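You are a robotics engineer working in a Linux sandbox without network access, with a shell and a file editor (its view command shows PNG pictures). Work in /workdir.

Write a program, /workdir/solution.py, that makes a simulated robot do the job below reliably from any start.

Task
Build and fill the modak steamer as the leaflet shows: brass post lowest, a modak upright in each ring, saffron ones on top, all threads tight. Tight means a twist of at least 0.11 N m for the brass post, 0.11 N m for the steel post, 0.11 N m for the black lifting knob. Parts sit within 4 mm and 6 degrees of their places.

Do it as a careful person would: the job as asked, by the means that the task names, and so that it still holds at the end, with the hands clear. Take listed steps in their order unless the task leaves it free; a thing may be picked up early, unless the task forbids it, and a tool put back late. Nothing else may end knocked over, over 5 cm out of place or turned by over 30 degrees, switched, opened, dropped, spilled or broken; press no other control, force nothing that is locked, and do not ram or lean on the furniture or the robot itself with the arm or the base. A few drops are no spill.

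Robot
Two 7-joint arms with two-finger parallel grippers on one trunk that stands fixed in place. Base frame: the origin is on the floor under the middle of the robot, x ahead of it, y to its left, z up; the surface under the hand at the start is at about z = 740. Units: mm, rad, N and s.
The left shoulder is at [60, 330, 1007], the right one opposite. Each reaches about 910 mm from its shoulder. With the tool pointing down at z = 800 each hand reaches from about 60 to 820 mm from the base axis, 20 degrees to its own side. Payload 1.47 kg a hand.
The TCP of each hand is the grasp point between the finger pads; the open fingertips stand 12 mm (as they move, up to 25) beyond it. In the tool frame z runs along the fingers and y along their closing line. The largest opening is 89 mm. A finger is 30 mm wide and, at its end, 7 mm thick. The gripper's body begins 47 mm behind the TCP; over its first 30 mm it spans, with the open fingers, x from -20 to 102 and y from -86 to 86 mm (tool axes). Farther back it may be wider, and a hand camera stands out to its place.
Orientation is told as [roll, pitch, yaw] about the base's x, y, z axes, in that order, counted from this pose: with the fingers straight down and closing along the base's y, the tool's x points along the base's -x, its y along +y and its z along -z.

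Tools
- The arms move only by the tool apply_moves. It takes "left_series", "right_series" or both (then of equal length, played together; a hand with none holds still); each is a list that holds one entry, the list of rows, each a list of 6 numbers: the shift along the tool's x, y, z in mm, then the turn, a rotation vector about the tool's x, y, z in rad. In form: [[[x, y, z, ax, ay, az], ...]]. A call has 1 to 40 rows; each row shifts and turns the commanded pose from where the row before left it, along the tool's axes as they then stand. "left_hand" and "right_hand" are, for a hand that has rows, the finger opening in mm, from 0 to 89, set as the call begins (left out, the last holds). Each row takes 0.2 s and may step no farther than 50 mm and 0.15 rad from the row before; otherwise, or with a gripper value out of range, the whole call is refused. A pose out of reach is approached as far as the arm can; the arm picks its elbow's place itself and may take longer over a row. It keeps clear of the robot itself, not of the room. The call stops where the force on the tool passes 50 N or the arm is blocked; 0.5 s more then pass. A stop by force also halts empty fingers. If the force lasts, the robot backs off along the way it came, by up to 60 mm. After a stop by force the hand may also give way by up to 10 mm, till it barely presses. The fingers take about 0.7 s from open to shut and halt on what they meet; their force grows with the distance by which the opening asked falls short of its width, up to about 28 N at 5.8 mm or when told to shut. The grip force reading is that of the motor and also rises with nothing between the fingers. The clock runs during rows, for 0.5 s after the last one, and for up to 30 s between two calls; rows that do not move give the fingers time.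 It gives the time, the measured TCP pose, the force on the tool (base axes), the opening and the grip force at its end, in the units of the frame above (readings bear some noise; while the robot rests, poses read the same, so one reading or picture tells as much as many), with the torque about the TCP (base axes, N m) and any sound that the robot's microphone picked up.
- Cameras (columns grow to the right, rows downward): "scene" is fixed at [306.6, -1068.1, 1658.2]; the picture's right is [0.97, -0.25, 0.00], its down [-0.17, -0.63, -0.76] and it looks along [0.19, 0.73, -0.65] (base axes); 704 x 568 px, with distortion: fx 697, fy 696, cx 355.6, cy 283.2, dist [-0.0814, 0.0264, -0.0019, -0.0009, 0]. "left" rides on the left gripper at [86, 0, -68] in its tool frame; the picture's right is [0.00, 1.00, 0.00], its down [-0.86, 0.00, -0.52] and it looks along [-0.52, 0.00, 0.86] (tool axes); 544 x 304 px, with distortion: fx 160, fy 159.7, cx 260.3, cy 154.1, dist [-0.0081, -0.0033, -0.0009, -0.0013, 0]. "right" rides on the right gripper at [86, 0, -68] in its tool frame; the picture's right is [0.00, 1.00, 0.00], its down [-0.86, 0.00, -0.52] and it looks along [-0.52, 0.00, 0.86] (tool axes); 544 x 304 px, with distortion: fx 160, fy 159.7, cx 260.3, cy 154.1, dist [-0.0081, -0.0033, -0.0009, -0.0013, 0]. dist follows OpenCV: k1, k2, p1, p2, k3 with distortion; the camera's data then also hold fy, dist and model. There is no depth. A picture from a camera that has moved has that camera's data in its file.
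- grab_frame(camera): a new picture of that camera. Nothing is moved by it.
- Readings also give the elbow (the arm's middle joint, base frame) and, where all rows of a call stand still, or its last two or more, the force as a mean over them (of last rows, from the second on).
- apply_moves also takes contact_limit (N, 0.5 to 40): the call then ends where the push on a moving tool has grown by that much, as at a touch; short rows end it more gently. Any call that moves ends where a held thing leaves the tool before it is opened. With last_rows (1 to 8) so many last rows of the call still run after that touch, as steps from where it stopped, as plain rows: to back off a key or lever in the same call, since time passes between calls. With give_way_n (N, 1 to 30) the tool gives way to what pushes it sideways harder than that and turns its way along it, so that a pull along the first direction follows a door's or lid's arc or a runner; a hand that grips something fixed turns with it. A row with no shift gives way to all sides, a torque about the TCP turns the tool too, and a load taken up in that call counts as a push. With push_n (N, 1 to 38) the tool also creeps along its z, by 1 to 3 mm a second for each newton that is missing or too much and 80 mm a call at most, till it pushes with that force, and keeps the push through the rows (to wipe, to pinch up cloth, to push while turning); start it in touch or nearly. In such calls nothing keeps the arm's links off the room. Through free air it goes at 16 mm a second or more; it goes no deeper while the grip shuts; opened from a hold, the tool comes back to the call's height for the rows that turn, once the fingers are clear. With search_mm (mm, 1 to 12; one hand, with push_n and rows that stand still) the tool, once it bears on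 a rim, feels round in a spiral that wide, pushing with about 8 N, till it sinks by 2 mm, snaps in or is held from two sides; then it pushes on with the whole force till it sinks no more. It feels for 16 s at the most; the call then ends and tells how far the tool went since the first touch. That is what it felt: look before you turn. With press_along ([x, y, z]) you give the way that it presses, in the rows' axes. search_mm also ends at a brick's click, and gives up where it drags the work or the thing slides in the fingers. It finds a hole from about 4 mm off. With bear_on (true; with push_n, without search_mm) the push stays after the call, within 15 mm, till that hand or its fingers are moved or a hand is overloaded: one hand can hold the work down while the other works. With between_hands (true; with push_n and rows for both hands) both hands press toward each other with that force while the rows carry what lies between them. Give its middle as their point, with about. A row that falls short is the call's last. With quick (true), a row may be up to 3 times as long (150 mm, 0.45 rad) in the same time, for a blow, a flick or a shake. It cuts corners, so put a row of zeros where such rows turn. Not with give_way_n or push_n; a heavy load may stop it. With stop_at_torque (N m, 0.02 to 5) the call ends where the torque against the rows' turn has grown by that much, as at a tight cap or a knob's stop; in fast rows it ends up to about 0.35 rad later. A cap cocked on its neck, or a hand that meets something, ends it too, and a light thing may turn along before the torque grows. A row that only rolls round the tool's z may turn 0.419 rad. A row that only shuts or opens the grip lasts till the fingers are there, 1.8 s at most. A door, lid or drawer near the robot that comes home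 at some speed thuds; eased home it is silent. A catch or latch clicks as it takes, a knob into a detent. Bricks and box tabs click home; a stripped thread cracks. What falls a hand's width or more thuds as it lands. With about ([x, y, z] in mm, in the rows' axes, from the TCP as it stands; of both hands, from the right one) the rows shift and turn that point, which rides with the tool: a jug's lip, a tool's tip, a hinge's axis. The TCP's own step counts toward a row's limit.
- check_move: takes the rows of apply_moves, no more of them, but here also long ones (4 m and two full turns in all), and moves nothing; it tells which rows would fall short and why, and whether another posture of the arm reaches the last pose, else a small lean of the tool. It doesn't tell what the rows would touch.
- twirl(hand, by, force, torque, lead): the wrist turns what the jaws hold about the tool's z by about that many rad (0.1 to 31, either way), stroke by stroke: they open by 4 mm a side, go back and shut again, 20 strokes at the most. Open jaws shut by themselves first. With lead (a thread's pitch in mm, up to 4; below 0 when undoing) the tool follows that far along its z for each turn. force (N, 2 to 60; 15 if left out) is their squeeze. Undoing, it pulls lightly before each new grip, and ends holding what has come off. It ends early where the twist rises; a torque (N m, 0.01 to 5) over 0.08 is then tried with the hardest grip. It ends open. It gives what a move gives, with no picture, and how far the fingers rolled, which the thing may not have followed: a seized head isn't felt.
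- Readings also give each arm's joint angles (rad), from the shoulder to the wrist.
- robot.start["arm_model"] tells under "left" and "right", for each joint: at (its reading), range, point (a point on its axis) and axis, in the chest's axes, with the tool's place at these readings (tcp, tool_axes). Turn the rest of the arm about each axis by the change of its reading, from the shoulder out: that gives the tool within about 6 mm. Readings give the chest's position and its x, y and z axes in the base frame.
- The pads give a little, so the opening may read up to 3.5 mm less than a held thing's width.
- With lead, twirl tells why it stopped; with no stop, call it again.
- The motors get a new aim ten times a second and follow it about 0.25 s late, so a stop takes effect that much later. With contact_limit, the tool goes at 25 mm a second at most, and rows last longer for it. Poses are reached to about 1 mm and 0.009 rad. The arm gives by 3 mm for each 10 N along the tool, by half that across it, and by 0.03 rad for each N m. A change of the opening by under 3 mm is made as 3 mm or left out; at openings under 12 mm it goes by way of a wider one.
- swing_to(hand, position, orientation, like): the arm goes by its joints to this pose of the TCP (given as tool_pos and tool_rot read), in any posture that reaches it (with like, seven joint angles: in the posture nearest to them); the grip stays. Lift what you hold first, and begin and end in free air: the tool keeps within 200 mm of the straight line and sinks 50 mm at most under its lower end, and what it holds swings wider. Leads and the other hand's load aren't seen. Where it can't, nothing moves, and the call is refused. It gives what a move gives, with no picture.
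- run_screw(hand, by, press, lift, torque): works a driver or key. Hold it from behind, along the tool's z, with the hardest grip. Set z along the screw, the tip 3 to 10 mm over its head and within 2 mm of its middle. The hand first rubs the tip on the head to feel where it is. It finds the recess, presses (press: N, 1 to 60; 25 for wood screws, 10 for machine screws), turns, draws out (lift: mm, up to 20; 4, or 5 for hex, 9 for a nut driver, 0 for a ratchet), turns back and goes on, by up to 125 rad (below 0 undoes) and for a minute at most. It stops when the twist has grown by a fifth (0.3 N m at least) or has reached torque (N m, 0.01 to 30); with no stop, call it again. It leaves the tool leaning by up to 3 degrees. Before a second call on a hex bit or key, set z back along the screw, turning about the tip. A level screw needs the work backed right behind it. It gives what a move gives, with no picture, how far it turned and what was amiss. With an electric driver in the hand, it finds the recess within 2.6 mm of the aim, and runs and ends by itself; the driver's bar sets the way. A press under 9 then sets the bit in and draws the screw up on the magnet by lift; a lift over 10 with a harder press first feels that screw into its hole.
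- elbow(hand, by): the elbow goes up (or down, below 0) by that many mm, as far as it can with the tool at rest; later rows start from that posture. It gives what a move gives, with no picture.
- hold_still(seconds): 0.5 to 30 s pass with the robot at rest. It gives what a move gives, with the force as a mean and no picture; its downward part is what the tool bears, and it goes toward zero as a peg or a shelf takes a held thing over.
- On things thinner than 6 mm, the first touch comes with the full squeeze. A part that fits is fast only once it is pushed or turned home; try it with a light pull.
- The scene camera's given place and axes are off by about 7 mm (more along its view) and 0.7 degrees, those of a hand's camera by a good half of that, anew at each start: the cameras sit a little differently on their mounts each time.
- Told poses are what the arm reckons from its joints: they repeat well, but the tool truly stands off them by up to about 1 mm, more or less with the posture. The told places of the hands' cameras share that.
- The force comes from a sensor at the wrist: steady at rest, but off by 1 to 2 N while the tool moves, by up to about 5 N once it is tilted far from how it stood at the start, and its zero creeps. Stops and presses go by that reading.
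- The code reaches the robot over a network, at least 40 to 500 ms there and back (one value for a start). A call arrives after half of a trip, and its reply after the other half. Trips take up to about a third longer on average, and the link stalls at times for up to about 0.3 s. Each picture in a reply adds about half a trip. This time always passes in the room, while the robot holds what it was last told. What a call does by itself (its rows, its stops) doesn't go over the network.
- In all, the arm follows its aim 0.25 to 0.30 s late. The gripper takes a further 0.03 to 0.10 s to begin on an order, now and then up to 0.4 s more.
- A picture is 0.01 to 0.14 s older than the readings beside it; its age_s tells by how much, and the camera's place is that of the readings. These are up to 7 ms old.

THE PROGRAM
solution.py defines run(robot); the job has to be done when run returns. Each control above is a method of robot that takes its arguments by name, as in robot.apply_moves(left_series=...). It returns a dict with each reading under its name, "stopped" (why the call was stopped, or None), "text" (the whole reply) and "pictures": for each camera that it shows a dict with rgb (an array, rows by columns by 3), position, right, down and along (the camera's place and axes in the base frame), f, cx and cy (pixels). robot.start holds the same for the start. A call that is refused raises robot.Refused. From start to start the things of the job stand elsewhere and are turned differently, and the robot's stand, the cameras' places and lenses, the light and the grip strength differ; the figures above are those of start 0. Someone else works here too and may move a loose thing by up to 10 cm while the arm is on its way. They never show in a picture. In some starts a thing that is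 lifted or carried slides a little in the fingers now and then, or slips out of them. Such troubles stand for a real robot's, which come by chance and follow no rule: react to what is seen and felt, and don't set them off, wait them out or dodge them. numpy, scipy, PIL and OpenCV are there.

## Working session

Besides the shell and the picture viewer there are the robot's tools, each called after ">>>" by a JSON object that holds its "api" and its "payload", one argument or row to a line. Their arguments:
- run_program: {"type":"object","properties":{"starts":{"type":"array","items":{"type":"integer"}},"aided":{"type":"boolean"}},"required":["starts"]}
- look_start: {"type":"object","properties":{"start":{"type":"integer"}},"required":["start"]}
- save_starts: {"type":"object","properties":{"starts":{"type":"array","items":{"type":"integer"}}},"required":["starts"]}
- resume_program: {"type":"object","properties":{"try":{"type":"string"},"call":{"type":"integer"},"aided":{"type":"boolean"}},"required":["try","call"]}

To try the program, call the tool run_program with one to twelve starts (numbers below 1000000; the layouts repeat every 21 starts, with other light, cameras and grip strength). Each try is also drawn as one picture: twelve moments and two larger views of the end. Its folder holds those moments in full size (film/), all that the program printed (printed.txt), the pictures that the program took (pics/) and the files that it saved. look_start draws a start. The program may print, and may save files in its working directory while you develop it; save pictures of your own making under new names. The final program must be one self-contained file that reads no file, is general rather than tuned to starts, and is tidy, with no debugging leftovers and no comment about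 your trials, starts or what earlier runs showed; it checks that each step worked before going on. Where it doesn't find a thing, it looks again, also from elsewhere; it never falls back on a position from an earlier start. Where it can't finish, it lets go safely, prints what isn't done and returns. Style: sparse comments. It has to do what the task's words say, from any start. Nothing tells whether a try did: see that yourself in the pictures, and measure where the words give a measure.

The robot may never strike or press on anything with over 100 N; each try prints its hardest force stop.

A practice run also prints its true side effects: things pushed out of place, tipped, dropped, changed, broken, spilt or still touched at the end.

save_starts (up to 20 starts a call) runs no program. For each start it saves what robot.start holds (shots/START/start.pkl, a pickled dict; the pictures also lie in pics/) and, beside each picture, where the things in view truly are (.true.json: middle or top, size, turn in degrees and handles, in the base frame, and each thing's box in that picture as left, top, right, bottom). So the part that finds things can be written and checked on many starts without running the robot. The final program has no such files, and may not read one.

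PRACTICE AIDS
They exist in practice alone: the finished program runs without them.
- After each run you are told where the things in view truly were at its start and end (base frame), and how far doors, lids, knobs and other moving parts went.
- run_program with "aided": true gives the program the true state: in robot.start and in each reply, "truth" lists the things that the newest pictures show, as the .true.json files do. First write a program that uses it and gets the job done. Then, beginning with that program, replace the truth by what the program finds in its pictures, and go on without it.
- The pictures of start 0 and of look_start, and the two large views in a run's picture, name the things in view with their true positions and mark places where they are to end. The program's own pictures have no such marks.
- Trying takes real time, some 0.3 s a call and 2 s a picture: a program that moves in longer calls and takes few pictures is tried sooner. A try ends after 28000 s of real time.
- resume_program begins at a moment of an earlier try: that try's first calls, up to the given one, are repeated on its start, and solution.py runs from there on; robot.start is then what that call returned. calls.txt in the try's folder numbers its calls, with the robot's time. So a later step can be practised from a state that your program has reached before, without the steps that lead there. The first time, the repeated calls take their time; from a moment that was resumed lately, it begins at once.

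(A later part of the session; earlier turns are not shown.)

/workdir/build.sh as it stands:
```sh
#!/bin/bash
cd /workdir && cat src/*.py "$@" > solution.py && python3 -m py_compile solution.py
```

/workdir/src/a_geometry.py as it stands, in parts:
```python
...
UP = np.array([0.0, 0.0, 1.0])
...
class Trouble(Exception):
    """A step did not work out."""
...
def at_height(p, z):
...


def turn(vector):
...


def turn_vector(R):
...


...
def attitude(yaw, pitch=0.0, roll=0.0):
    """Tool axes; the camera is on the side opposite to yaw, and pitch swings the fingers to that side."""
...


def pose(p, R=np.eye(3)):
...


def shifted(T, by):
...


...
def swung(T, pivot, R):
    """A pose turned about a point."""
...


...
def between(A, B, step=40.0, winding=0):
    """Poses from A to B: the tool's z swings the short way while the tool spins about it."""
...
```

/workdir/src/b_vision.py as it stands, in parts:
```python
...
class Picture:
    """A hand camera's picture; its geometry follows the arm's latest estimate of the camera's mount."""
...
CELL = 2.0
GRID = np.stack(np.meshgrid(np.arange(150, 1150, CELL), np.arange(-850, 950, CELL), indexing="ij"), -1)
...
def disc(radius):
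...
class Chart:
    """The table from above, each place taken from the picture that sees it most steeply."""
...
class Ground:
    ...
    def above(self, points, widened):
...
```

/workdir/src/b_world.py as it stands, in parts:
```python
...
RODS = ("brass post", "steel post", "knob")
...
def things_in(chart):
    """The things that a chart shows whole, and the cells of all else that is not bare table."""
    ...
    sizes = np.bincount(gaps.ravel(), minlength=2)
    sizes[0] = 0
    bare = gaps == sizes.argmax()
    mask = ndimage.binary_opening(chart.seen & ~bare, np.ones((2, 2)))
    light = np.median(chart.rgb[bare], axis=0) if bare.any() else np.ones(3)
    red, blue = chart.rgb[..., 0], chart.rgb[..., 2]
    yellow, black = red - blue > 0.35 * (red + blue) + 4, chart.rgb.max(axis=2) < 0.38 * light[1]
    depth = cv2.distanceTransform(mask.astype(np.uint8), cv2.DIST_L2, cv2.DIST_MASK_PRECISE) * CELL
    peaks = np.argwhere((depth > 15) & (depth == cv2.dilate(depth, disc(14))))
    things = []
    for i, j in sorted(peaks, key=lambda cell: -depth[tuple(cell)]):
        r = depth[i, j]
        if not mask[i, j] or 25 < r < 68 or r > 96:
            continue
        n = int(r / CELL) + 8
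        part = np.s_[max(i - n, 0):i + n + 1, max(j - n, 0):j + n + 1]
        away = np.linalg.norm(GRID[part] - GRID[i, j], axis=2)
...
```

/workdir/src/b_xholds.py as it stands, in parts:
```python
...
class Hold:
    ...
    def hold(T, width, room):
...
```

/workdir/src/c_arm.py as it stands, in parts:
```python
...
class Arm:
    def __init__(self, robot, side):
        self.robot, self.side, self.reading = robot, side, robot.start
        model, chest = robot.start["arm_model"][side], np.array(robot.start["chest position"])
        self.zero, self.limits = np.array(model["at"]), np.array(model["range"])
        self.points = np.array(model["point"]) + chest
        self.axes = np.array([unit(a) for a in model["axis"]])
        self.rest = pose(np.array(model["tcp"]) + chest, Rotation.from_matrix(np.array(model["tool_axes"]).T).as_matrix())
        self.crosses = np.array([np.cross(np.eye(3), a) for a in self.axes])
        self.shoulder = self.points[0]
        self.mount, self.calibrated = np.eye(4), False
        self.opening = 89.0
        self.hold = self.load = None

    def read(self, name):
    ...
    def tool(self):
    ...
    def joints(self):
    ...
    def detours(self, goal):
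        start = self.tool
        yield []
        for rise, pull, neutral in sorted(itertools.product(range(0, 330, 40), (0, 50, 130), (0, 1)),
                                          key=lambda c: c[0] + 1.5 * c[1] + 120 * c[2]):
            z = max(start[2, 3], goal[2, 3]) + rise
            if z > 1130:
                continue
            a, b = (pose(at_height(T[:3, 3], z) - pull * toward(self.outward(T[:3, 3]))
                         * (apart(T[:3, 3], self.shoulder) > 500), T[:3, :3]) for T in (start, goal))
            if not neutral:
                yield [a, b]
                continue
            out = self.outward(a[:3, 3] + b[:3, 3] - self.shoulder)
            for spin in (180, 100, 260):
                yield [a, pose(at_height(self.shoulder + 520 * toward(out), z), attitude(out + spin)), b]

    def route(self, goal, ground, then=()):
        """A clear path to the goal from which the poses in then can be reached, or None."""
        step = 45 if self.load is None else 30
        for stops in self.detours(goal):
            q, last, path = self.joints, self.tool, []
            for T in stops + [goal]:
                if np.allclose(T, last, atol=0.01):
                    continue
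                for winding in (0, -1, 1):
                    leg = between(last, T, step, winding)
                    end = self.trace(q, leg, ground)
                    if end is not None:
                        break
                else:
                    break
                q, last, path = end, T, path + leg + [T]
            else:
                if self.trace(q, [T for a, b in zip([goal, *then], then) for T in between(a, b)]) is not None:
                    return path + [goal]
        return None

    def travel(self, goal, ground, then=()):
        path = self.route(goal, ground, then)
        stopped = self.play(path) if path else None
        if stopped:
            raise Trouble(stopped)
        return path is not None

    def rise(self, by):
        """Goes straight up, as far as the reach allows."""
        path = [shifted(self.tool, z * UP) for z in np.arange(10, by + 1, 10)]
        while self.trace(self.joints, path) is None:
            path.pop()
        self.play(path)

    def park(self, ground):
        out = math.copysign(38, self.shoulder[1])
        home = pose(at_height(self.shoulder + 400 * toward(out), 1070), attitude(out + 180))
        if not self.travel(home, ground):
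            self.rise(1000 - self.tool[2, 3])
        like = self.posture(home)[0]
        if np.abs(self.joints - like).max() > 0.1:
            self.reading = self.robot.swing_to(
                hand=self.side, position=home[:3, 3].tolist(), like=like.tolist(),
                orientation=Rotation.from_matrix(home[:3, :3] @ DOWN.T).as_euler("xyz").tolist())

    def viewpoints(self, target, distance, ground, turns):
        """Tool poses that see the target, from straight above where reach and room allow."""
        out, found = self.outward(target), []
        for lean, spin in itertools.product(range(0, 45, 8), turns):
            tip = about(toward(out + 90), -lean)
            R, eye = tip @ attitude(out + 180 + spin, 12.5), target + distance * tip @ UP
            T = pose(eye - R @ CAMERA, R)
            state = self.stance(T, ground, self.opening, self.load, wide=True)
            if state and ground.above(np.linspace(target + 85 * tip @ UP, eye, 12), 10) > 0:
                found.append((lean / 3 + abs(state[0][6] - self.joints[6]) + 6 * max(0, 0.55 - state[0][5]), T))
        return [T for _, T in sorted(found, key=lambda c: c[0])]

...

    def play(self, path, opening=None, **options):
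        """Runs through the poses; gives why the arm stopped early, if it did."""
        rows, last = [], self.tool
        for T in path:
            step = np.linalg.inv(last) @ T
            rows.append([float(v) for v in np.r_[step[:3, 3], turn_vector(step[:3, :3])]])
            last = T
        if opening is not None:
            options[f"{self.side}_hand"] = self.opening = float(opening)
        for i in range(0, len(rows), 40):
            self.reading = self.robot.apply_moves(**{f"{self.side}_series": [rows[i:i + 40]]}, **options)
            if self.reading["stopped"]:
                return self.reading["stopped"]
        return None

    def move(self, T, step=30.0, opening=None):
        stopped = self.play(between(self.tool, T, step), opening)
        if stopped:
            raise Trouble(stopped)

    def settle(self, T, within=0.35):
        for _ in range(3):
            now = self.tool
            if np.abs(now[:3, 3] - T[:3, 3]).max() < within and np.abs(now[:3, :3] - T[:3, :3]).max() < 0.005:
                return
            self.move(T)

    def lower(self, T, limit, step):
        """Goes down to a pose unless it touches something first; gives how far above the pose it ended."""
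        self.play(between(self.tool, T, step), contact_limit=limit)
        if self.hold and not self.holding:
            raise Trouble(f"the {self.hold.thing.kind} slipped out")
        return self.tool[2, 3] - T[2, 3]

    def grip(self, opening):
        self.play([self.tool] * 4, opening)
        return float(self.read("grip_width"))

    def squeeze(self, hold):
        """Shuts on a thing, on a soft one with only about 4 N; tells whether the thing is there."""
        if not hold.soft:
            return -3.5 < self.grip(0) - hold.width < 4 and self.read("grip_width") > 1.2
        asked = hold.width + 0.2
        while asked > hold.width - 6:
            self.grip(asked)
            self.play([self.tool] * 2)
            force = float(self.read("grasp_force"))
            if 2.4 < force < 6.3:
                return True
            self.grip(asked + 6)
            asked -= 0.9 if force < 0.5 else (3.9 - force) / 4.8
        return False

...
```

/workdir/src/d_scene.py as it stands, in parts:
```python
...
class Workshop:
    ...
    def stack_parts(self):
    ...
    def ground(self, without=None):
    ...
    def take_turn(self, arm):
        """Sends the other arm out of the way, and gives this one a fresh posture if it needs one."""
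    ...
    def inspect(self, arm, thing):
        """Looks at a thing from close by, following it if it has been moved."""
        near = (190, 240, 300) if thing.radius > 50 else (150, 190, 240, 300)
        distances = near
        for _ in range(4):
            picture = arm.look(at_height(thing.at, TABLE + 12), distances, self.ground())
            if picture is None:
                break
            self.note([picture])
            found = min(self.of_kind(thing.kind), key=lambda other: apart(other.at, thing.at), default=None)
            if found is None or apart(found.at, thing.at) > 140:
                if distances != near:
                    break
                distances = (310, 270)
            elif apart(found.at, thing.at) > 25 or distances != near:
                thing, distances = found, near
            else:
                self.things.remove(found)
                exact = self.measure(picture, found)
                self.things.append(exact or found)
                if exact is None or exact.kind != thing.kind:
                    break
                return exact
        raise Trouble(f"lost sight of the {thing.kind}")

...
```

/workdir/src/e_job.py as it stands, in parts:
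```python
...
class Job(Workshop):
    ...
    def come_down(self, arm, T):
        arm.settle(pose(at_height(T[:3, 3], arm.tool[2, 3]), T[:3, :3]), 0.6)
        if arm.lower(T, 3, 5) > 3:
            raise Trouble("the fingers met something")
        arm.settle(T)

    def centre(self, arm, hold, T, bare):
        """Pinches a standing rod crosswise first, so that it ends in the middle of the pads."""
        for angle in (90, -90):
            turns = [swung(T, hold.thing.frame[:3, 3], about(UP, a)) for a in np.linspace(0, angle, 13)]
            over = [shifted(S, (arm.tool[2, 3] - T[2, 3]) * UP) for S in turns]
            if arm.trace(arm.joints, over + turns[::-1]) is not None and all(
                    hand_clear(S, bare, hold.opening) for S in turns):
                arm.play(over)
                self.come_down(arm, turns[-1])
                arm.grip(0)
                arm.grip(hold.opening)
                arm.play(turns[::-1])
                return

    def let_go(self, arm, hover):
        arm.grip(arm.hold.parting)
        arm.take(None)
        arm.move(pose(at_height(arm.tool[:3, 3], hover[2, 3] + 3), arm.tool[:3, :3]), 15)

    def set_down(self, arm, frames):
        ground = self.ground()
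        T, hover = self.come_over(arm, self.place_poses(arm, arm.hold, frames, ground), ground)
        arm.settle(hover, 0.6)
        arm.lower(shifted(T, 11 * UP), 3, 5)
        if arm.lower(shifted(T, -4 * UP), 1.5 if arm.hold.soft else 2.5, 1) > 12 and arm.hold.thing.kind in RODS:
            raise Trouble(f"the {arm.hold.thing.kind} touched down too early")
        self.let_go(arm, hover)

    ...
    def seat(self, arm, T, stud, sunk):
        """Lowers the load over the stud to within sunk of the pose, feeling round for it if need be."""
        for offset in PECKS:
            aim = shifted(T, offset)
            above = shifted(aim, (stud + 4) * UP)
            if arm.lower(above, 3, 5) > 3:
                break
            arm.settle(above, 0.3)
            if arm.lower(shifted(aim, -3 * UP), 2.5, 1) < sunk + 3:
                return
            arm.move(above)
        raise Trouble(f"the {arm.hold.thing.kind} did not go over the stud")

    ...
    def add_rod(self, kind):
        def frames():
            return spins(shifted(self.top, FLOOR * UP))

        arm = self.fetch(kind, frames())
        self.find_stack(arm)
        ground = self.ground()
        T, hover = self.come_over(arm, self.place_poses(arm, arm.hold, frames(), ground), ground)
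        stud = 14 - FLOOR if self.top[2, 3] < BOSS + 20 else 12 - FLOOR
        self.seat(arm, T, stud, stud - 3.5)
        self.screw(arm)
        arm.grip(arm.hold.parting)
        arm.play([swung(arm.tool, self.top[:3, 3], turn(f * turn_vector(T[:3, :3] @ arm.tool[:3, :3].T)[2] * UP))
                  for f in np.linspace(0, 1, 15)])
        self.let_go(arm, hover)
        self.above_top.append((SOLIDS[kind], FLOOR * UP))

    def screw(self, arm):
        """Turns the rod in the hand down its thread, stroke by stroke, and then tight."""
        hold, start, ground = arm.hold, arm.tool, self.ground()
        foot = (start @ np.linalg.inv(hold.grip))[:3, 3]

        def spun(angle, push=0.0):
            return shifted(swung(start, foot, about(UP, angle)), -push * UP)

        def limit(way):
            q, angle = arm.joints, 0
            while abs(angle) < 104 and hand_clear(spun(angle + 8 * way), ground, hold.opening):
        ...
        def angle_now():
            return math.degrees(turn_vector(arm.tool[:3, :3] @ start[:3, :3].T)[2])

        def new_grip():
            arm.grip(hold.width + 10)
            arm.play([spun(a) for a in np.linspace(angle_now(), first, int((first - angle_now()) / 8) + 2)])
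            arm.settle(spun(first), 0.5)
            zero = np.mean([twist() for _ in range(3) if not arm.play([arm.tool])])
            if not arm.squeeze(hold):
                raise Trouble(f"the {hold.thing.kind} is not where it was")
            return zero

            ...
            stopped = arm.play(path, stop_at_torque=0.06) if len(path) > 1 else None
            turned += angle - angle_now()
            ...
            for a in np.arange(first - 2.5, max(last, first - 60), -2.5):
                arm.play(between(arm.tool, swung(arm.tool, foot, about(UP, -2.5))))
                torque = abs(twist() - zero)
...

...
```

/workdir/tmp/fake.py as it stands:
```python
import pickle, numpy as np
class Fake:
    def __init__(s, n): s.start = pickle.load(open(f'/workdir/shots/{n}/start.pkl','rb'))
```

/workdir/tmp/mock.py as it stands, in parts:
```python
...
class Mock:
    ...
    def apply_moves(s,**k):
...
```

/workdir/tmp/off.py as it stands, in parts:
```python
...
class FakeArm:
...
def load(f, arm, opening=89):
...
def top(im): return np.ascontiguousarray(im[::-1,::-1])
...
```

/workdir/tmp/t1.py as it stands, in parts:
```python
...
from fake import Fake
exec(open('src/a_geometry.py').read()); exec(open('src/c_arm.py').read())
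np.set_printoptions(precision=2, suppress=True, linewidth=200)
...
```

```bash
cd /workdir; grep -v "apply\|pic " runs/021_start0/log.txt | head -70 | cut -c1-200; grep -n "> seat" -A22 runs/021_start0/log.txt | cut -c1-220 | head -40
```

```text
 > park .
  #2 swing r 0 {'hand': 'right'} [374.7, -576.1, 1069.7] F [0.2, 0.1, 0.1] Tz 0.0 w 88.8 0.1 t6 
 > park .
  #4 swing l 0 {'hand': 'left'} [375.2, 575.7, 1070.4] F [0.1, -0.1, -0.1] Tz 0.01 w 88.8 0.0 t13 
 > survey left
 < survey .
 > calibrate left T[510.03 171.32 740.  ][0. 0. 0.]
  holes (40, 'T[505.6  173.03 754.  ][-0.1  0.1 56.9]')
  holes (39, 'T[506.05 171.61 754.24][ 0.1 -0.2 56.8]')
  holes (40, 'T[508.16 171.27 753.98][ 0.2 -0.2 56.8]')
  holes (40, 'T[510.16 173.57 753.83][ 0.3  0.3 56.9]')
  holes (40, 'T[510.03 174.93 754.66][ 0.   0.3 56.9]')
  holes (40, 'T[508.56 176.11 754.38][-0.1  0.1 56.9]')
 < calibrate True
 > survey left .
 < survey .
 > add_plate
  > park .
   #30 swing l 0 {'hand': 'left'} [375.3, 576.1, 1069.8] F [0.1, 0.1, 0.2] Tz 0.0 w 88.8 0.1 t51 
  > inspect left base@620.9,-53.8 h0
   holes None
   fit base@620.0,-48.6 h0 0.011
  < inspect base@620.0,-48.6 h0
  > fetch plate .
   > inspect left plate@508.5,173.6 h0
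    holes (40, 'T[507.83 173.76 740.  ][ 0.   0.  57.2]')
   < inspect plate@507.8,173.8 h57
   > plan plate@507.8,173.8 h57 .
   < plan plan(left tilt 0 w3 -> None)
   > pick left hold(plate@507.8,173.8 h57 w3)
  < fetch left
  > plate_in_hand left .
   holes (39, 'T[507.77 176.1  764.62][ 1.6 -1.5 57.2]')
    in hand T[507.77 176.1  764.62][ 1.6 -1.5 57.2]
  > inspect left base@620.0,-48.6 h0
   holes None
   fit base@619.5,-48.7 h0 0.007
  < inspect base@619.5,-48.7 h0
  > plate_in_hand left .
   holes (38, 'T[619.47 -48.97 797.37][ 0.5 -0.7 89.6]')
    in hand T[619.47 -48.97 797.37][ 0.5 -0.7 89.6]
  > seat left T[565.14   5.33 801.71][   2.5    0.3 -135.1] 14 5
  > let_go left T[565.54   4.79 828.24][   2.     0.3 -135.2]
 > park .
  #59 swing l 0 {'hand': 'left'} [375.1, 576.1, 1069.9] F [0.1, -0.2, 0.1] Tz 0.0 w 20.0 0.0 t94 
 > survey right
 < survey .
 > calibrate right T[619.52 -48.66 772.  ][ 0.  0. 90.]
  holes (40, 'T[618.52 -50.2  770.95][ 0.6 -0.  89.7]')
  holes (40, 'T[620.46 -49.92 771.43][ 0.3  0.3 89.6]')
  holes (40, 'T[622.14 -48.82 771.52][ 0.4  0.3 89.6]')
  holes (40, 'T[622.22 -46.98 771.53][-0.1  0.3 89.6]')
  holes (40, 'T[621.56 -45.37 771.36][-0.1  0.2 89.6]')
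  holes (40, 'T[619.51 -44.98 771.54][-0.2 -0.1 89.6]')
  holes (40, 'T[618.   -45.7  771.29][-0.2 -0.3 89.6]')
 < calibrate True
 > survey right .
 < survey .
 > add_rod brass post
  > fetch brass post .
   > park .
    #83 swing r 0 {'hand': 'right'} [374.8, -576.6, 1070.3] F [-0.7, 0.2, 0.5] Tz 0.01 w 88.8 0.1 t134 
   > survey left
   < survey .
   > park .
   > survey right
   < survey .
   > park .
   > survey left
   < survey .
89:  > seat left T[565.14   5.33 801.71][   2.5    0.3 -135.1] 14 5
90-   #51 apply l 2 {'contact_limit': 3} [565.1, 5.1, 819.7] F [0.1, 0.0, -2.2] Tz 0.0 w 3.2 25.7 t78 
91-   #52 apply l 1  [565.2, 5.2, 820.2] F [-0.1, 0.1, -1.7] Tz 0.0 w 3.2 25.4 t79 
92-   #53 apply l 1  [564.9, 5.5, 818.8] F [-0.2, 0.0, -2.0] Tz 0.0 w 3.2 25.5 t80 
93-   #54 apply l 1  [565.8, 5.1, 820.9] F [-0.1, 0.1, -1.8] Tz 0.0 w 3.2 25.3 t81 
94-   #55 apply l 23 {'contact_limit': 2.5} [565.1, 6.0, 799.7] F [-0.1, 0.3, -0.7] Tz 0.01 w 3.2 25.2 t86 STOP stopped in row 23 (left hand): the force on the tool changed by as much as was asked; the commanded pose now
95-  > let_go left T[565.54   4.79 828.24][   2.     0.3 -135.2]
96-   #56 apply l 4 {'left_hand': 20.2} [565.0, 6.0, 799.7] F [-0.1, 0.2, 0.2] Tz 0.0 w 20.0 0.0 t88 
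97-   #57 apply l 3  [565.1, 6.5, 831.0] F [-0.1, -0.1, -0.2] Tz 0.0 w 20.0 0.0 t89 
98- > park .
99-  #58 apply l 17  [374.5, 575.3, 1070.8] F [0.0, 0.0, 0.0] Tz 0.0 w 20.0 0.0 t93 
100-  #59 swing l 0 {'hand': 'left'} [375.1, 576.1, 1069.9] F [0.1, -0.2, 0.1] Tz 0.0 w 20.0 0.0 t94 
101- > survey right
102-  #60 apply r 6  [335.4, -435.4, 975.4] F [-0.2, -0.1, 0.5] Tz 0.02 w 88.8 0.1 t96 
103-  #61 pic 19
104-  #62 apply r 8  [563.3, -444.2, 975.2] F [-0.1, 0.0, 0.3] Tz 0.01 w 88.8 0.0 t98 
105-  #63 pic 20
106-  #64 apply r 8  [562.4, -205.7, 975.6] F [0.1, 0.1, 0.4] Tz 0.01 w 88.8 0.0 t101 
107-  #65 pic 21
108-  #66 apply r 8  [335.7, -216.1, 974.8] F [0.3, 0.1, 0.5] Tz 0.01 w 88.8 0.0 t103 
109-  #67 pic 22
110- < survey .
111- > calibrate right T[619.52 -48.66 772.  ][ 0.  0. 90.]
```

```bash
cd /workdir && cat >> tmp/off.py <<'E'
def shots(run):
    """pictures of a logged run, with context"""
    S=pickle.load(open(run+'/shots.pkl','rb')); fs=[f for f in sorted(glob.glob(run+'/pics/*.png'),key=lambda f:int(os.path.basename(f).split('_')[0])) if '/000_' not in f]
    assert len(fs)==len(S),(len(fs),len(S)); out=[]; last={s['side']:s['mount'] for s in S}
    for f,s in zip(fs,S):
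        a=FakeArm(s['side']); a.mount=last[s['side']]; a.tool=s['tool']; a.load=s['load']; a.read=lambda n,s=s:s['opening']
        d=json.load(open(f[:-4]+'.json')); d['rgb']=cv2.imread(f)[:,:,::-1].copy()
        p=Picture(d,a); p.name=f; p.info=s; out.append(p)
    return out
E
cat > tmp/t7.py <<'E'
exec(open('/workdir/tmp/off.py').read())
P=shots('runs/021_start0'); ps=P[18:22]
w=Workshop(Fake(0)); w.top=P[30].info['top']
ch=Chart(ps,w.stack_parts()); th,rest=things_in(ch)
for t in th: print(t.kind,t.at)
im=np.hstack([top(ch.rgb.astype(np.uint8)[:,100:520]),top(np.dstack([rest*255,ch.cover*255,ch.seen*80]).astype(np.uint8)[:,100:520])])
cv2.imwrite('tmp/o.png',cv2.resize(im[:,:,::-1],None,fx=1.6,fy=1.6))
E
python3 tmp/t7.py
```

```text
saffron modak [448.12 -12.76]
saffron modak [ 454.01 -244.94]
saffron modak [ 419.49 -363.33]
saffron modak [ 688.33 -447.78]
white modak [ 563.87 -365.94]
white modak [ 733.43 -295.56]
white modak [ 518.21 -170.06]
white modak [ 509.01 -438.85]
white modak [ 610.46 -183.  ]
knob [ 681.59 -353.08]
steel post [ 713.34 -211.64]
```

View /workdir/tmp/o.png

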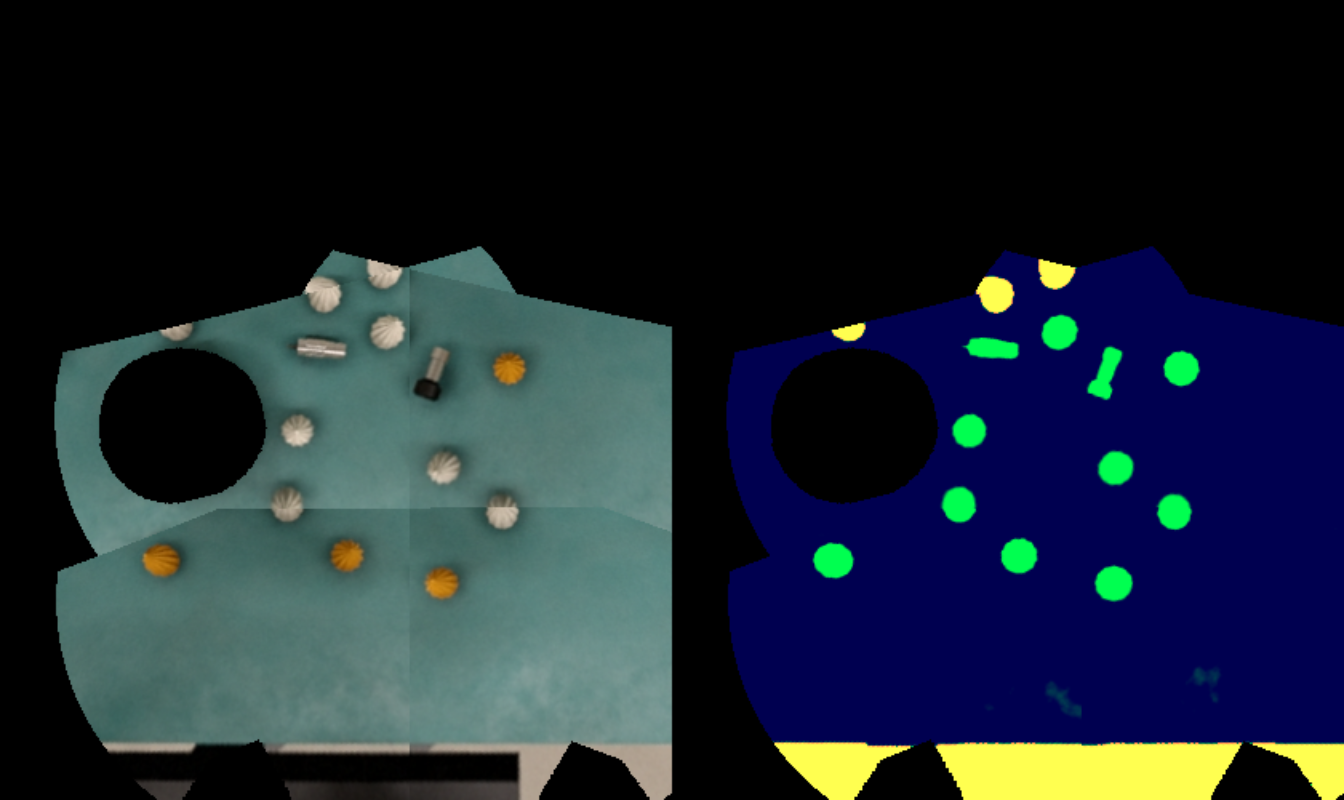

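```bash
cd /workdir && python3 - <<'E'
def sub(path, old, new):
    s=open(path).read(); assert s.count(old)==1,(path,old,s.count(old)); open(path,'w').write(s.replace(old,new))
sub('src/c_arm.py','''            if state and ground.above(np.linspace(target + 85 * tip @ UP, eye, 12), 10) > 0:
                found.append((lean / 3 + abs(state[0][6] - self.joints[6]) + 6 * max(0, 0.55 - state[0][5]), T))
''','''            if state:
                hidden = ground.above(np.linspace(target + 85 * tip @ UP, eye, 12), 10) < 0 and distance < 320
                cost = lean / 3 + abs(state[0][6] - self.joints[6]) + 6 * max(0, 0.55 - state[0][5]) + 20 * hidden
                found.append((cost, T))
''')
E
cat > dev/x3.py <<'E'
def run(robot):
    np.set_printoptions(precision=2, suppress=True, linewidth=200)
    w = Workshop(robot); L, R = w.arms
    w.take_turn(L)
    L.move(pose([565, 5, 880], attitude(150)))
    T0 = L.tool; C = T0.copy()
    def go(d, n=1, rot=0, **k):
        nonlocal C
        row = [float(x) for x in np.r_[C[:3, :3].T @ np.array(d, float) / n, 0, 0, rot / n]]
        L.reading = robot.apply_moves(left_series=[[row] * n], **k)
        C = shifted(C, np.array(d, float)) @ pose([0, 0, 0], turn([0, 0, rot]))
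        return np.r_[L.tool[:3, 3] - C[:3, 3], 1000 * turn_vector(L.tool[:3, :3] @ C[:3, :3].T)]
    def series(name, ds, n=1, **k):
        e = np.array([go(d, n, **k) for d in ds]); print(name); print(np.round(e.T, 1)[[0, 1, 2, 3, 5]])
    series('zero', [(0, 0, 0)] * 3)
    series('tiny', [(0.02, 0, 0)] * 6)
    series('x.3', [(0.3, 0, 0)] * 8)
    series('+-x.5', [(0.5, 0, 0), (-0.5, 0, 0)] * 4)
    series('z-1', [(0, 0, -1)] * 8)
    series('+-z20', [(0, 0, 20), (0, 0, -20)] * 4, 4)
    series('+-z20 slow', [(0, 0, 20), (0, 0, -20)] * 3, 20, contact_limit=3)
E
./build.sh dev/x3.py
```

```text
(no output)
```

>>> {"api": "run_program", "payload": {
  "starts": [0]
}}

```text
start 0: the program ran to its end; ended at 85 s after 52 calls; force stops 0; side effects: none; picture: runs/022_start0/film.png
truly, at the start (base frame, mm): steamer base middle [620.0, -50.0, 763.0], turned -90.0 degrees; steamer plate middle [507.0, 173.0, 747.0], turned -123.0 degrees; white modak middle [519.0, -171.0, 761.0], turned -167.0 degrees; white modak middle [734.0, -297.0, 761.0], turned -178.0 degrees; white modak middle [564.0, -367.0, 761.0], turned 107.0 degrees; white modak middle [611.0, -184.0, 761.0], turned 165.0 degrees; steamer plate middle [696.0, 435.0, 747.0], turned -34.0 degrees; white modak middle [745.0, -29.0, 761.0], turned 79.0 degrees; white modak middle [509.0, -440.0, 761.0], turned -174.0 degrees; white modak middle [812.0, -293.0, 761.0], turned -104.0 degrees; white modak middle [781.0, -218.0, 761.0], turned 0.0 degrees; steamer plate middle [760.0, 190.0, 747.0], turned -65.0 degrees; saffron modak middle [455.0, -246.0, 761.0], turned 47.0 degrees; saffron modak middle [420.0, -364.0, 761.0], turned -63.0 degrees; saffron modak middle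 [689.0, -449.0, 761.0], turned -5.0 degrees; saffron modak middle [449.0, -12.0, 761.0], turned -53.0 degrees
truly, at the end (base frame, mm): steamer base middle [620.0, -50.0, 763.0], turned -90.0 degrees; steamer plate middle [507.0, 173.0, 747.0], turned -123.0 degrees; white modak middle [519.0, -171.0, 761.0], turned -167.0 degrees; white modak middle [734.0, -297.0, 761.0], turned -178.0 degrees; white modak middle [564.0, -367.0, 761.0], turned 107.0 degrees; white modak middle [611.0, -184.0, 761.0], turned 165.0 degrees; steamer plate middle [696.0, 435.0, 747.0], turned -34.0 degrees; white modak middle [745.0, -29.0, 761.0], turned 79.0 degrees; white modak middle [509.0, -440.0, 761.0], turned -174.0 degrees; white modak middle [812.0, -293.0, 761.0], turned -104.0 degrees; white modak middle [781.0, -218.0, 761.0], turned 0.0 degrees; steamer plate middle [760.0, 190.0, 747.0], turned -65.0 degrees; saffron modak middle [455.0, -246.0, 761.0], turned 47.0 degrees; saffron modak middle [420.0, -364.0, 761.0], turned -63.0 degrees; saffron modak middle [689.0, -449.0, 761.0], turned -5.0 degrees; saffron modak middle [449.0, -12.0, 761.0], turned -53.0 degrees
zero
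[[-0.4 -0.4 -0.4]
 [-0.2 -0.2 -0.2]
 [ 0.   0.1  0.1]
 [-0.5 -0.5 -0.5]
 [ 0.   2.   2. ]]
tiny
[[-0.4 -0.4 -0.5 -0.5 -0.5 -0.5]
 [-0.2 -0.2 -0.2 -0.2 -0.2 -0.2]
 [ 0.1  0.1  0.1  0.1  0.1  0.1]
 [-0.5 -0.5 -0.5 -0.5 -0.5 -0.5]
 [ 2.   2.   2.   2.   2.   2. ]]
x.3
[[-0.8 -0.2 -0.5 -0.8 -0.3 -0.5 -0.3  0.2]
 [-0.2 -0.5 -0.5 -0.4 -0.9 -0.9  0.2 -0.2]
 [ 0.1  0.   0.1  0.1  0.   0.2  0.   0.1]
 [-0.5 -0.5 -0.5 -0.5 -0.5 -0.5 -0.5 -0.5]
 [ 0.   0.   0.   0.   0.   0.   0.   0. ]]
+-x.5
[[-0.3  0.2 -0.3  0.2 -0.3  0.2 -0.3  0.2]
 [-0.2 -0.2 -0.2 -0.2 -0.2 -0.2 -0.2 -0.2]
 [ 0.2  0.2  0.2  0.2  0.2  0.2  0.2  0.2]
 [-0.5 -0.5 -0.5 -0.5 -0.5 -0.5 -0.5 -0.5]
 [ 0.   0.   0.   0.   0.   0.   0.   0. ]]
z-1
[[ 0.2  0.2  0.3  0.5  0.2  0.2  0.1  0.2]
 [-0.2 -0.1  0.1 -0.1 -0.2 -0.2 -0.2 -0.3]
 [-0.1 -0.1 -0.1  0.6  0.   0.   0.   0. ]
 [-0.5 -0.5 -0.5 -3.2 -1.  -1.  -1.  -1. ]
 [ 0.   0.   2.   2.   2.   2.   0.   2. ]]
+-z20
[[-0.1 -0.1 -0.2  0.2 -0.  -0.2  0.2 -0.2]
 [-0.4 -0.1 -0.1  0.3  0.2  0.3 -0.6 -0.4]
 [ 0.5  0.2  0.6  0.5  0.6  0.7  0.5  0.3]
 [-3.2 -1.  -3.2 -1.  -1.  -1.  -3.2 -1. ]
 [ 0.   0.   0.   2.   0.   0.   2.   0. ]]
+-z20 slow
[[ 0.2 -0.1 -0.   0.2  0.2  0.3]
 [-0.5 -0.5 -0.4 -0.4 -0.4 -0.6]
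 [ 0.3  0.2  0.2  0.3  0.9  0.1]
 [-1.5 -1.  -1.5 -1.  -1.5 -1. ]
 [ 0.   0.   0.   2.   0.   2. ]]
```

```bash
cd /workdir && python3 - <<'E'
def sub(path, old, new, n=1):
    s=open(path).read(); assert s.count(old)==n,(path,old,s.count(old)); open(path,'w').write(s.replace(old,new))
f='src/c_arm.py'
s=open(f).read()
a=s.index('    def play(self'); b=s.index('    def squeeze(self')
s=s[:a]+'''    def play(self, path, opening=None, **options):
        """Runs through the poses; gives why the arm stopped early, if it did."""
        rows = []
        for T in path:
            step = np.linalg.inv(self.aim) @ T
            rows.append([float(v) for v in np.r_[step[:3, 3], turn_vector(step[:3, :3])]])
            self.aim = T
        if opening is not None:
            options[f"{self.side}_hand"] = self.opening = float(opening)
        for i in range(0, len(rows), 40):
            self.reading = self.robot.apply_moves(**{f"{self.side}_series": [rows[i:i + 40]]}, **options)
            if self.reading["stopped"]:
                self.aim = self.tool
                return self.reading["stopped"]
        # The commanded pose cannot be read, so its estimate is drawn toward the readings, which scatter round it.
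        miss = np.linalg.inv(self.aim) @ self.tool
        share = 1.0 if np.linalg.norm(miss[:3, 3]) > 4 else 0.3 if np.abs(rows).sum() > 2 else 0.0
        self.aim = self.aim @ pose(share * miss[:3, 3], turn(share * turn_vector(miss[:3, :3])))
        return None

    def move(self, T, step=30.0):
        stopped = self.play(between(self.aim, T, step))
        if stopped:
            raise Trouble(stopped)

    def lower(self, T, limit, step):
        """Goes down to a pose unless it touches something first; gives how far above the pose it ended."""
        self.play(between(self.aim, T, step), contact_limit=limit)
        if self.hold and not self.holding:
            raise Trouble(f"the {self.hold.thing.kind} slipped out")
        return self.tool[2, 3] - T[2, 3]

    def grip(self, opening):
        self.play([self.aim] * 4, opening)
        return float(self.read("grip_width"))

'''+s[b:]
open(f,'w').write(s)
sub(f,'self.play([self.tool] * 2)','self.play([self.aim] * 2)')
sub(f,'        self.opening = 89.0\n','        self.aim, self.opening = self.tool, 89.0\n')
sub(f,'start = self.tool','start = self.aim')
sub(f,'self.joints, self.tool, []','self.joints, self.aim, []')
sub(f,'shifted(self.tool, z * UP)','shifted(self.aim, z * UP)')
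sub(f,'''        self.play(path)

    def park''','''        if path:
            self.play(path)

    def park''')
sub(f,'''.as_euler("xyz").tolist())
''','''.as_euler("xyz").tolist())
            self.aim = self.tool
''')
f='src/e_job.py'
sub(f,'''        arm.settle(pose(at_height(T[:3, 3], arm.tool[2, 3]), T[:3, :3]), 0.6)
''','')
sub(f,'''        arm.settle(T)
''','')
sub(f,'''        arm.settle(hover, 0.6)
''','')
sub(f,'''            arm.settle(above, 0.3)
''','')
sub(f,'''            arm.settle(spun(first), 0.5)
''','')
sub(f,'arm.play([arm.tool])','arm.play([arm.aim])')
sub(f,'between(arm.tool, swung(arm.tool,','between(arm.aim, swung(arm.aim,')
sub(f,'hold, start, ground = arm.hold, arm.tool,','hold, start, ground = arm.hold, arm.aim,')
sub(f,'turn_vector(arm.tool[:3, :3] @ start','turn_vector(arm.aim[:3, :3] @ start')
sub(f,'arm.play([swung(arm.tool, self.top[:3, 3], turn(f * turn_vector(T[:3, :3] @ arm.tool[:3, :3].T)','arm.play([swung(arm.aim, self.top[:3, 3], turn(f * turn_vector(T[:3, :3] @ arm.aim[:3, :3].T)')
sub(f,'arm.move(pose(at_height(arm.tool[:3, 3], hover[2, 3] + 3), arm.tool[:3, :3]), 15)','arm.move(shifted(arm.aim, (hover[2, 3] - arm.aim[2, 3]) * UP), 15)')
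sub(f,'(arm.tool[2, 3] - T[2, 3]) * UP','(arm.aim[2, 3] - T[2, 3]) * UP')
E
./build.sh dev/log.py
```

```text
(no output)
```

>>> {"api": "run_program", "payload": {
  "starts": [0,3]
}}

```text
start 0: the program ran to its end; ended at 254 s after 157 calls; force stops 0; side effects: none; picture: runs/023_start0/film.png
truly, at the start (base frame, mm): steamer base middle [620.0, -50.0, 763.0], turned -90.0 degrees; steamer plate middle [507.0, 173.0, 747.0], turned -123.0 degrees; white modak middle [519.0, -171.0, 761.0], turned -167.0 degrees; white modak middle [734.0, -297.0, 761.0], turned -178.0 degrees; white modak middle [564.0, -367.0, 761.0], turned 107.0 degrees; white modak middle [611.0, -184.0, 761.0], turned 165.0 degrees; steamer plate middle [696.0, 435.0, 747.0], turned -34.0 degrees; white modak middle [745.0, -29.0, 761.0], turned 79.0 degrees; white modak middle [509.0, -440.0, 761.0], turned -174.0 degrees; white modak middle [812.0, -293.0, 761.0], turned -104.0 degrees; white modak middle [781.0, -218.0, 761.0], turned 0.0 degrees; steamer plate middle [760.0, 190.0, 747.0], turned -65.0 degrees; saffron modak middle [455.0, -246.0, 761.0], turned 47.0 degrees; saffron modak middle [420.0, -364.0, 761.0], turned -63.0 degrees; saffron modak middle [689.0, -449.0, 761.0], turned -5.0 degrees; saffron modak middle [449.0, -12.0, 761.0], turned -53.0 degrees
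truly, at the end (base frame, mm): steamer base middle [620.0, -50.0, 763.0], turned -90.0 degrees; steamer plate middle [620.0, -49.0, 779.0], turned -90.0 degrees; white modak middle [519.0, -171.0, 761.0], turned -167.0 degrees; white modak middle [734.0, -297.0, 761.0], turned -178.0 degrees; white modak middle [564.0, -367.0, 761.0], turned 107.0 degrees; white modak middle [611.0, -184.0, 761.0], turned 165.0 degrees; steamer plate middle [696.0, 435.0, 747.0], turned -34.0 degrees; white modak middle [745.0, -29.0, 761.0], turned 79.0 degrees; white modak middle [509.0, -440.0, 761.0], turned -174.0 degrees; white modak middle [812.0, -293.0, 761.0], turned -104.0 degrees; white modak middle [781.0, -218.0, 761.0], turned 0.0 degrees; steamer plate middle [760.0, 190.0, 747.0], turned -65.0 degrees; saffron modak middle [455.0, -246.0, 761.0], turned 47.0 degrees; saffron modak middle [420.0, -364.0, 761.0], turned -63.0 degrees; saffron modak middle [689.0, -449.0, 761.0], turned -5.0 degrees; saffron modak middle [449.0, -12.0, 761.0], turned -53.0 degrees
brass post: lost sight of the brass post
brass post: lost sight of the brass post
brass post: lost sight of the brass post
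brass post: lost sight of the brass post
not done: brass post
calls 157 pics 56 t 253.9

start 3: the program ran to its end; ended at 244 s after 139 calls; force stops 0; side effects: none; picture: runs/023_start3/film.png
truly, at the start (base frame, mm): steamer base middle [613.0, 64.0, 763.0], turned -91.0 degrees; steamer plate middle [543.0, 284.0, 747.0], turned -170.0 degrees; white modak middle [757.0, -132.0, 761.0], turned 105.0 degrees; white modak middle [670.0, -108.0, 761.0], turned 67.0 degrees; white modak middle [754.0, -212.0, 761.0], turned 113.0 degrees; white modak middle [532.0, -268.0, 761.0], turned 162.0 degrees; steamer plate middle [518.0, 514.0, 747.0], turned 94.0 degrees; white modak middle [667.0, -200.0, 761.0], turned 80.0 degrees; white modak middle [605.0, -363.0, 761.0], turned 164.0 degrees; white modak middle [472.0, -60.0, 761.0], turned 157.0 degrees; white modak middle [565.0, -84.0, 761.0], turned 33.0 degrees; steamer plate middle [864.0, 339.0, 747.0], turned -12.0 degrees; saffron modak middle [475.0, 47.0, 761.0], turned 58.0 degrees; saffron modak middle [355.0, -166.0, 761.0], turned -148.0 degrees; saffron modak middle [496.0, -337.0, 761.0], turned 152.0 degrees; saffron modak middle [759.0, -321.0, 761.0], turned 106.0 degrees
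truly, at the end (base frame, mm): steamer base middle [613.0, 64.0, 763.0], turned -91.0 degrees; steamer plate middle [613.0, 65.0, 779.0], turned -180.0 degrees; white modak middle [757.0, -132.0, 761.0], turned 105.0 degrees; white modak middle [670.0, -108.0, 761.0], turned 67.0 degrees; white modak middle [754.0, -212.0, 761.0], turned 113.0 degrees; white modak middle [532.0, -268.0, 761.0], turned 162.0 degrees; steamer plate middle [518.0, 514.0, 747.0], turned 94.0 degrees; white modak middle [667.0, -200.0, 761.0], turned 80.0 degrees; white modak middle [605.0, -363.0, 761.0], turned 164.0 degrees; white modak middle [472.0, -60.0, 761.0], turned 157.0 degrees; white modak middle [565.0, -84.0, 761.0], turned 33.0 degrees; steamer plate middle [864.0, 339.0, 747.0], turned -12.0 degrees; saffron modak middle [475.0, 47.0, 761.0], turned 58.0 degrees; saffron modak middle [355.0, -166.0, 761.0], turned -148.0 degrees; saffron modak middle [496.0, -337.0, 761.0], turned 152.0 degrees; saffron modak middle [759.0, -321.0, 761.0], turned 106.0 degrees
brass post: lost sight of the brass post
brass post: lost sight of the brass post
brass post: lost sight of the brass post
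brass post: lost sight of the brass post
not done: brass post
calls 139 pics 53 t 244.2
```

```bash
cd /workdir; for s in 0 3; do grep -A400 "> add_rod" runs/023_start$s/log.txt | grep -v "apply" | head -42 | cut -c1-160; done
```

```text
 > add_rod brass post
  > fetch brass post .
   > park .
    #86 swing r 0 {'hand': 'right'} [375.1, -576.9, 1069.7] F [-0.8, -0.2, 0.2] Tz 0.01 w 88.8 0.1 t139 
   > inspect right brass post@827.2,-137.7 h74 lying
    #88 pic 35
    fit brass post@828.6,-131.5 h75 lying 0.105
    fit brass post@825.5,-142.8 h254 lying 0.053
   < inspect brass post@825.5,-142.8 h254 lying
   > plan brass post@825.5,-142.8 h254 lying .
   < plan plan(right tilt 22 w72 -> brass post@520.0,126.0 h270 lying)
   > pick right hold(brass post@825.5,-142.8 h254 lying w72)
    #91 pic 36
   > put_on_table right brass post@520.0,126.0 h270 lying
    #96 pic 37
    > set_down right .
     > let_go right T[517.8  126.01 792.2 ][  0.   22.  179.7]
   > plan brass post@520.0,126.0 h270 lying .
   < plan plan(right tilt 42 w22 -> brass post@520.0,126.0 h0)
   > inspect right brass post@520.0,126.0 h270 lying
    #103 pic 38
    fit brass post@526.7,139.5 h91 lying 0.098
    fit brass post@526.9,127.7 h271 lying 0.057
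   < inspect brass post@526.9,127.7 h271 lying
   > plan brass post@526.9,127.7 h271 lying .
   < plan plan(right tilt 42 w22 -> brass post@524.0,124.0 h0)
   > pick right hold(brass post@526.9,127.7 h271 lying w22)
    #106 pic 39
   > put_on_table right brass post@524.0,124.0 h0
    #111 pic 40
    > set_down right .
     > let_go right T[503.96 124.   850.24][  0. -48.  -0.]
   > plan brass post@524.0,124.0 h0 .
   < plan plan(right tilt 0 w22 -> None)
   > inspect right brass post@524.0,124.0 h0
    #119 pic 41
    #121 pic 42
    #123 pic 43
    #125 pic 44
    !! lost sight of the brass post
   !! lost sight of the brass post
  !! lost sight of the brass post
 > add_rod brass post
  > fetch brass post .
   > park .
    #84 swing r 0 {'hand': 'right'} [375.5, -576.2, 1070.2] F [-0.4, 0.1, 0.3] Tz 0.0 w 88.8 0.0 t154 
   > inspect left brass post@793.6,3.7 h128 lying
    #87 pic 35
    fit brass post@790.9,9.1 h129 lying 0.065
    fit brass post@798.2,0.2 h308 lying 0.118
   < inspect brass post@790.9,9.1 h129 lying
   > plan brass post@790.9,9.1 h129 lying .
   < plan plan(left tilt 42 w22 -> brass post@702.0,230.0 h0)
   > pick left hold(brass post@790.9,9.1 h129 lying w22)
    #90 pic 36
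   > put_on_table left brass post@702.0,230.0 h0
    #95 pic 37
    > set_down left .
     > let_go left T[702.   250.04 850.24][  0. -48. -90.]
   > plan brass post@702.0,230.0 h0 .
   < plan plan(left tilt 0 w22 -> None)
   > inspect left brass post@702.0,230.0 h0
    #103 pic 38
    #105 pic 39
    #107 pic 40
    #109 pic 41
    !! lost sight of the brass post
   !! lost sight of the brass post
  !! lost sight of the brass post
 > recover
 > add_rod brass post
  > fetch brass post .
   > inspect left brass post@701.4,228.5 h138
    #112 pic 42
    #114 pic 43
    #116 pic 44
    #118 pic 45
    !! lost sight of the brass post
   !! lost sight of the brass post
  !! lost sight of the brass post
 > recover
 > add_rod brass post
  > fetch brass post .
   > inspect left brass post@701.5,228.1 h163
```

```bash
cd /workdir && cat > tmp/t7.py <<'E'
exec(open('/workdir/tmp/off.py').read())
def depths(ps):
    ch=Chart(ps); mask=ndimage.binary_opening(ch.seen&(ch.cover>0.5),np.ones((2,2)))
    depth = cv2.distanceTransform(mask.astype(np.uint8), cv2.DIST_L2, cv2.DIST_MASK_PRECISE) * CELL
    pk=np.argwhere((depth > 9) & (depth<30)&(depth == cv2.dilate(depth, disc(14))))
    return sorted({(int(GRID[tuple(c)][0]//20*20),int(GRID[tuple(c)][1]//20*20),round(float(depth[tuple(c)]),1)) for c in pk},key=lambda c:c[2])
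ims=[]
for run,idx in(('runs/023_start0',(34,35,38,39,40)),('runs/023_start3',(35,36,37))):
    P=shots(run); print([d[2] for d in depths(P[18:24])])
    for i in idx: ims.append(P[i].rgb[:,:,::-1])
    print(depths([P[idx[-1]]]))
ims.append(ims[0]*0)
cv2.imwrite('tmp/o.png',np.vstack([np.hstack(ims[i:i+3]) for i in(0,3,6)]))
E
python3 tmp/t7.py
```

```text
[10.0, 10.0, 11.3, 11.7, 12.0, 12.0, 12.0, 12.0, 12.0, 13.4, 14.0, 14.0, 14.0, 14.0, 14.0, 14.0, 14.0, 14.1, 15.2, 15.2, 16.0, 16.0, 16.0, 16.0, 16.0, 16.0, 16.0, 19.7, 20.0, 20.0, 20.1, 21.3, 21.3, 21.3, 21.5, 22.0]
[(520, 120, 16.1)]
[10.0, 10.0, 10.2, 12.6, 14.0, 14.0, 19.0, 19.7, 20.0, 20.0, 20.9, 20.9, 21.5]
[(700, 220, 15.6)]
```

View /workdir/tmp/o.png

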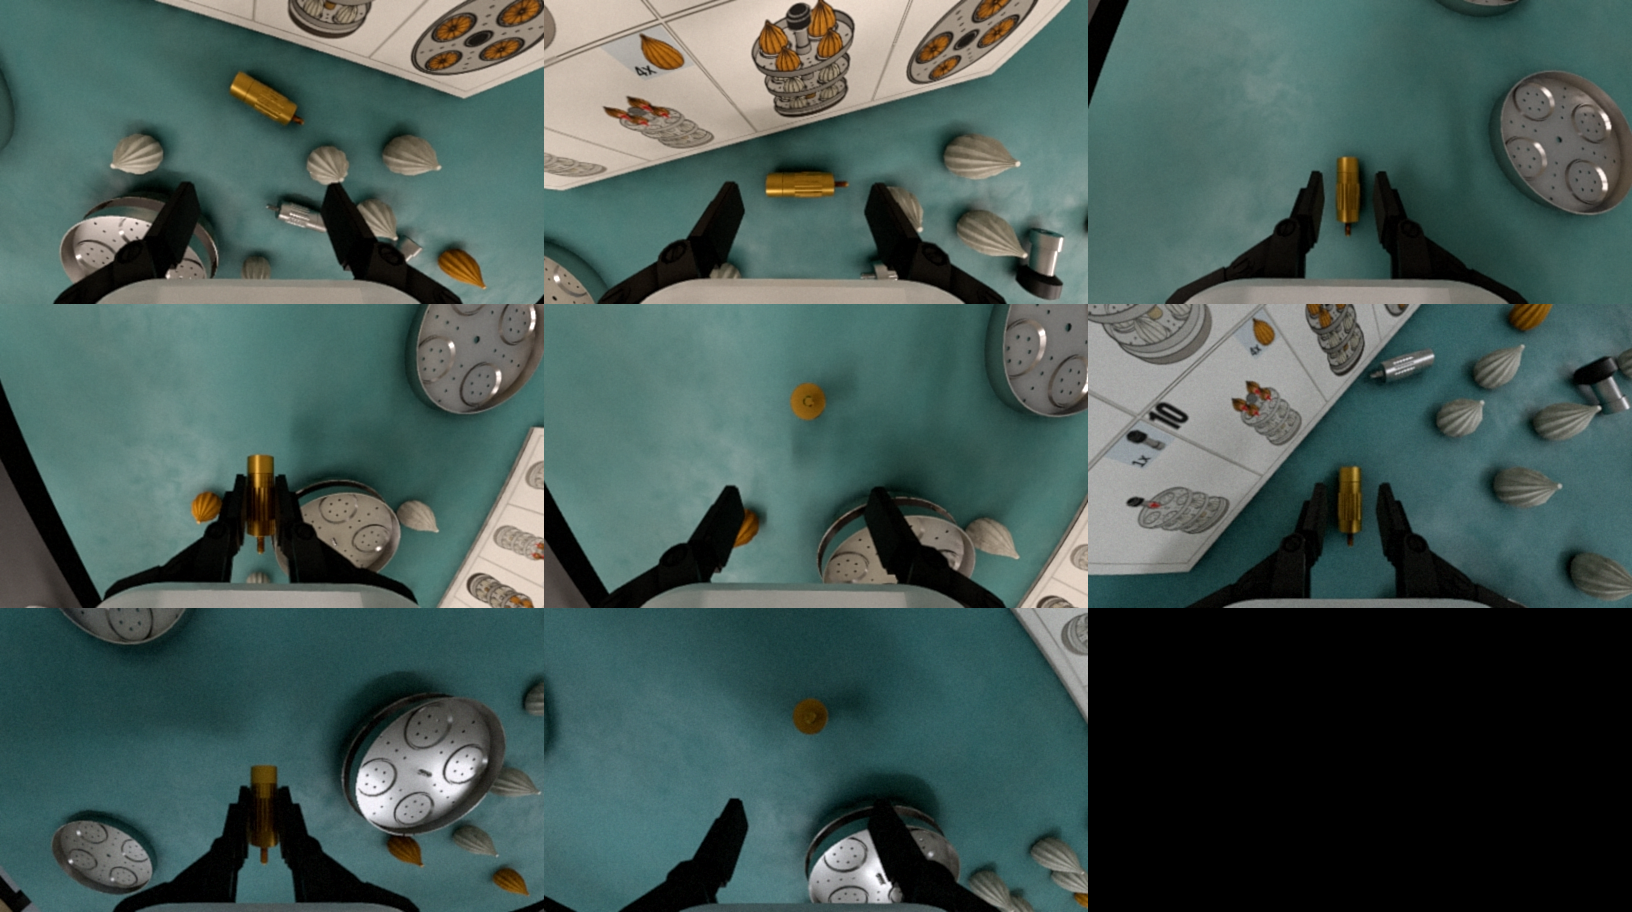

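```bash
cd /workdir && python3 - <<'E'
def sub(path, old, new, n=1):
    s=open(path).read(); assert s.count(old)==n,(path,old,s.count(old)); open(path,'w').write(s.replace(old,new))
sub('src/b_world.py','(depth > 15)','(depth > 17)')
sub('src/d_scene.py','''        near = (190, 240, 300) if thing.radius > 50 else (150, 190, 240, 300)
''','''        near = (190, 240, 300) if thing.radius > 50 or thing.kind in RODS and not thing.lying else (150, 190, 240, 300)
''')
E
./build.sh dev/log.py
```

```text
(no output)
```

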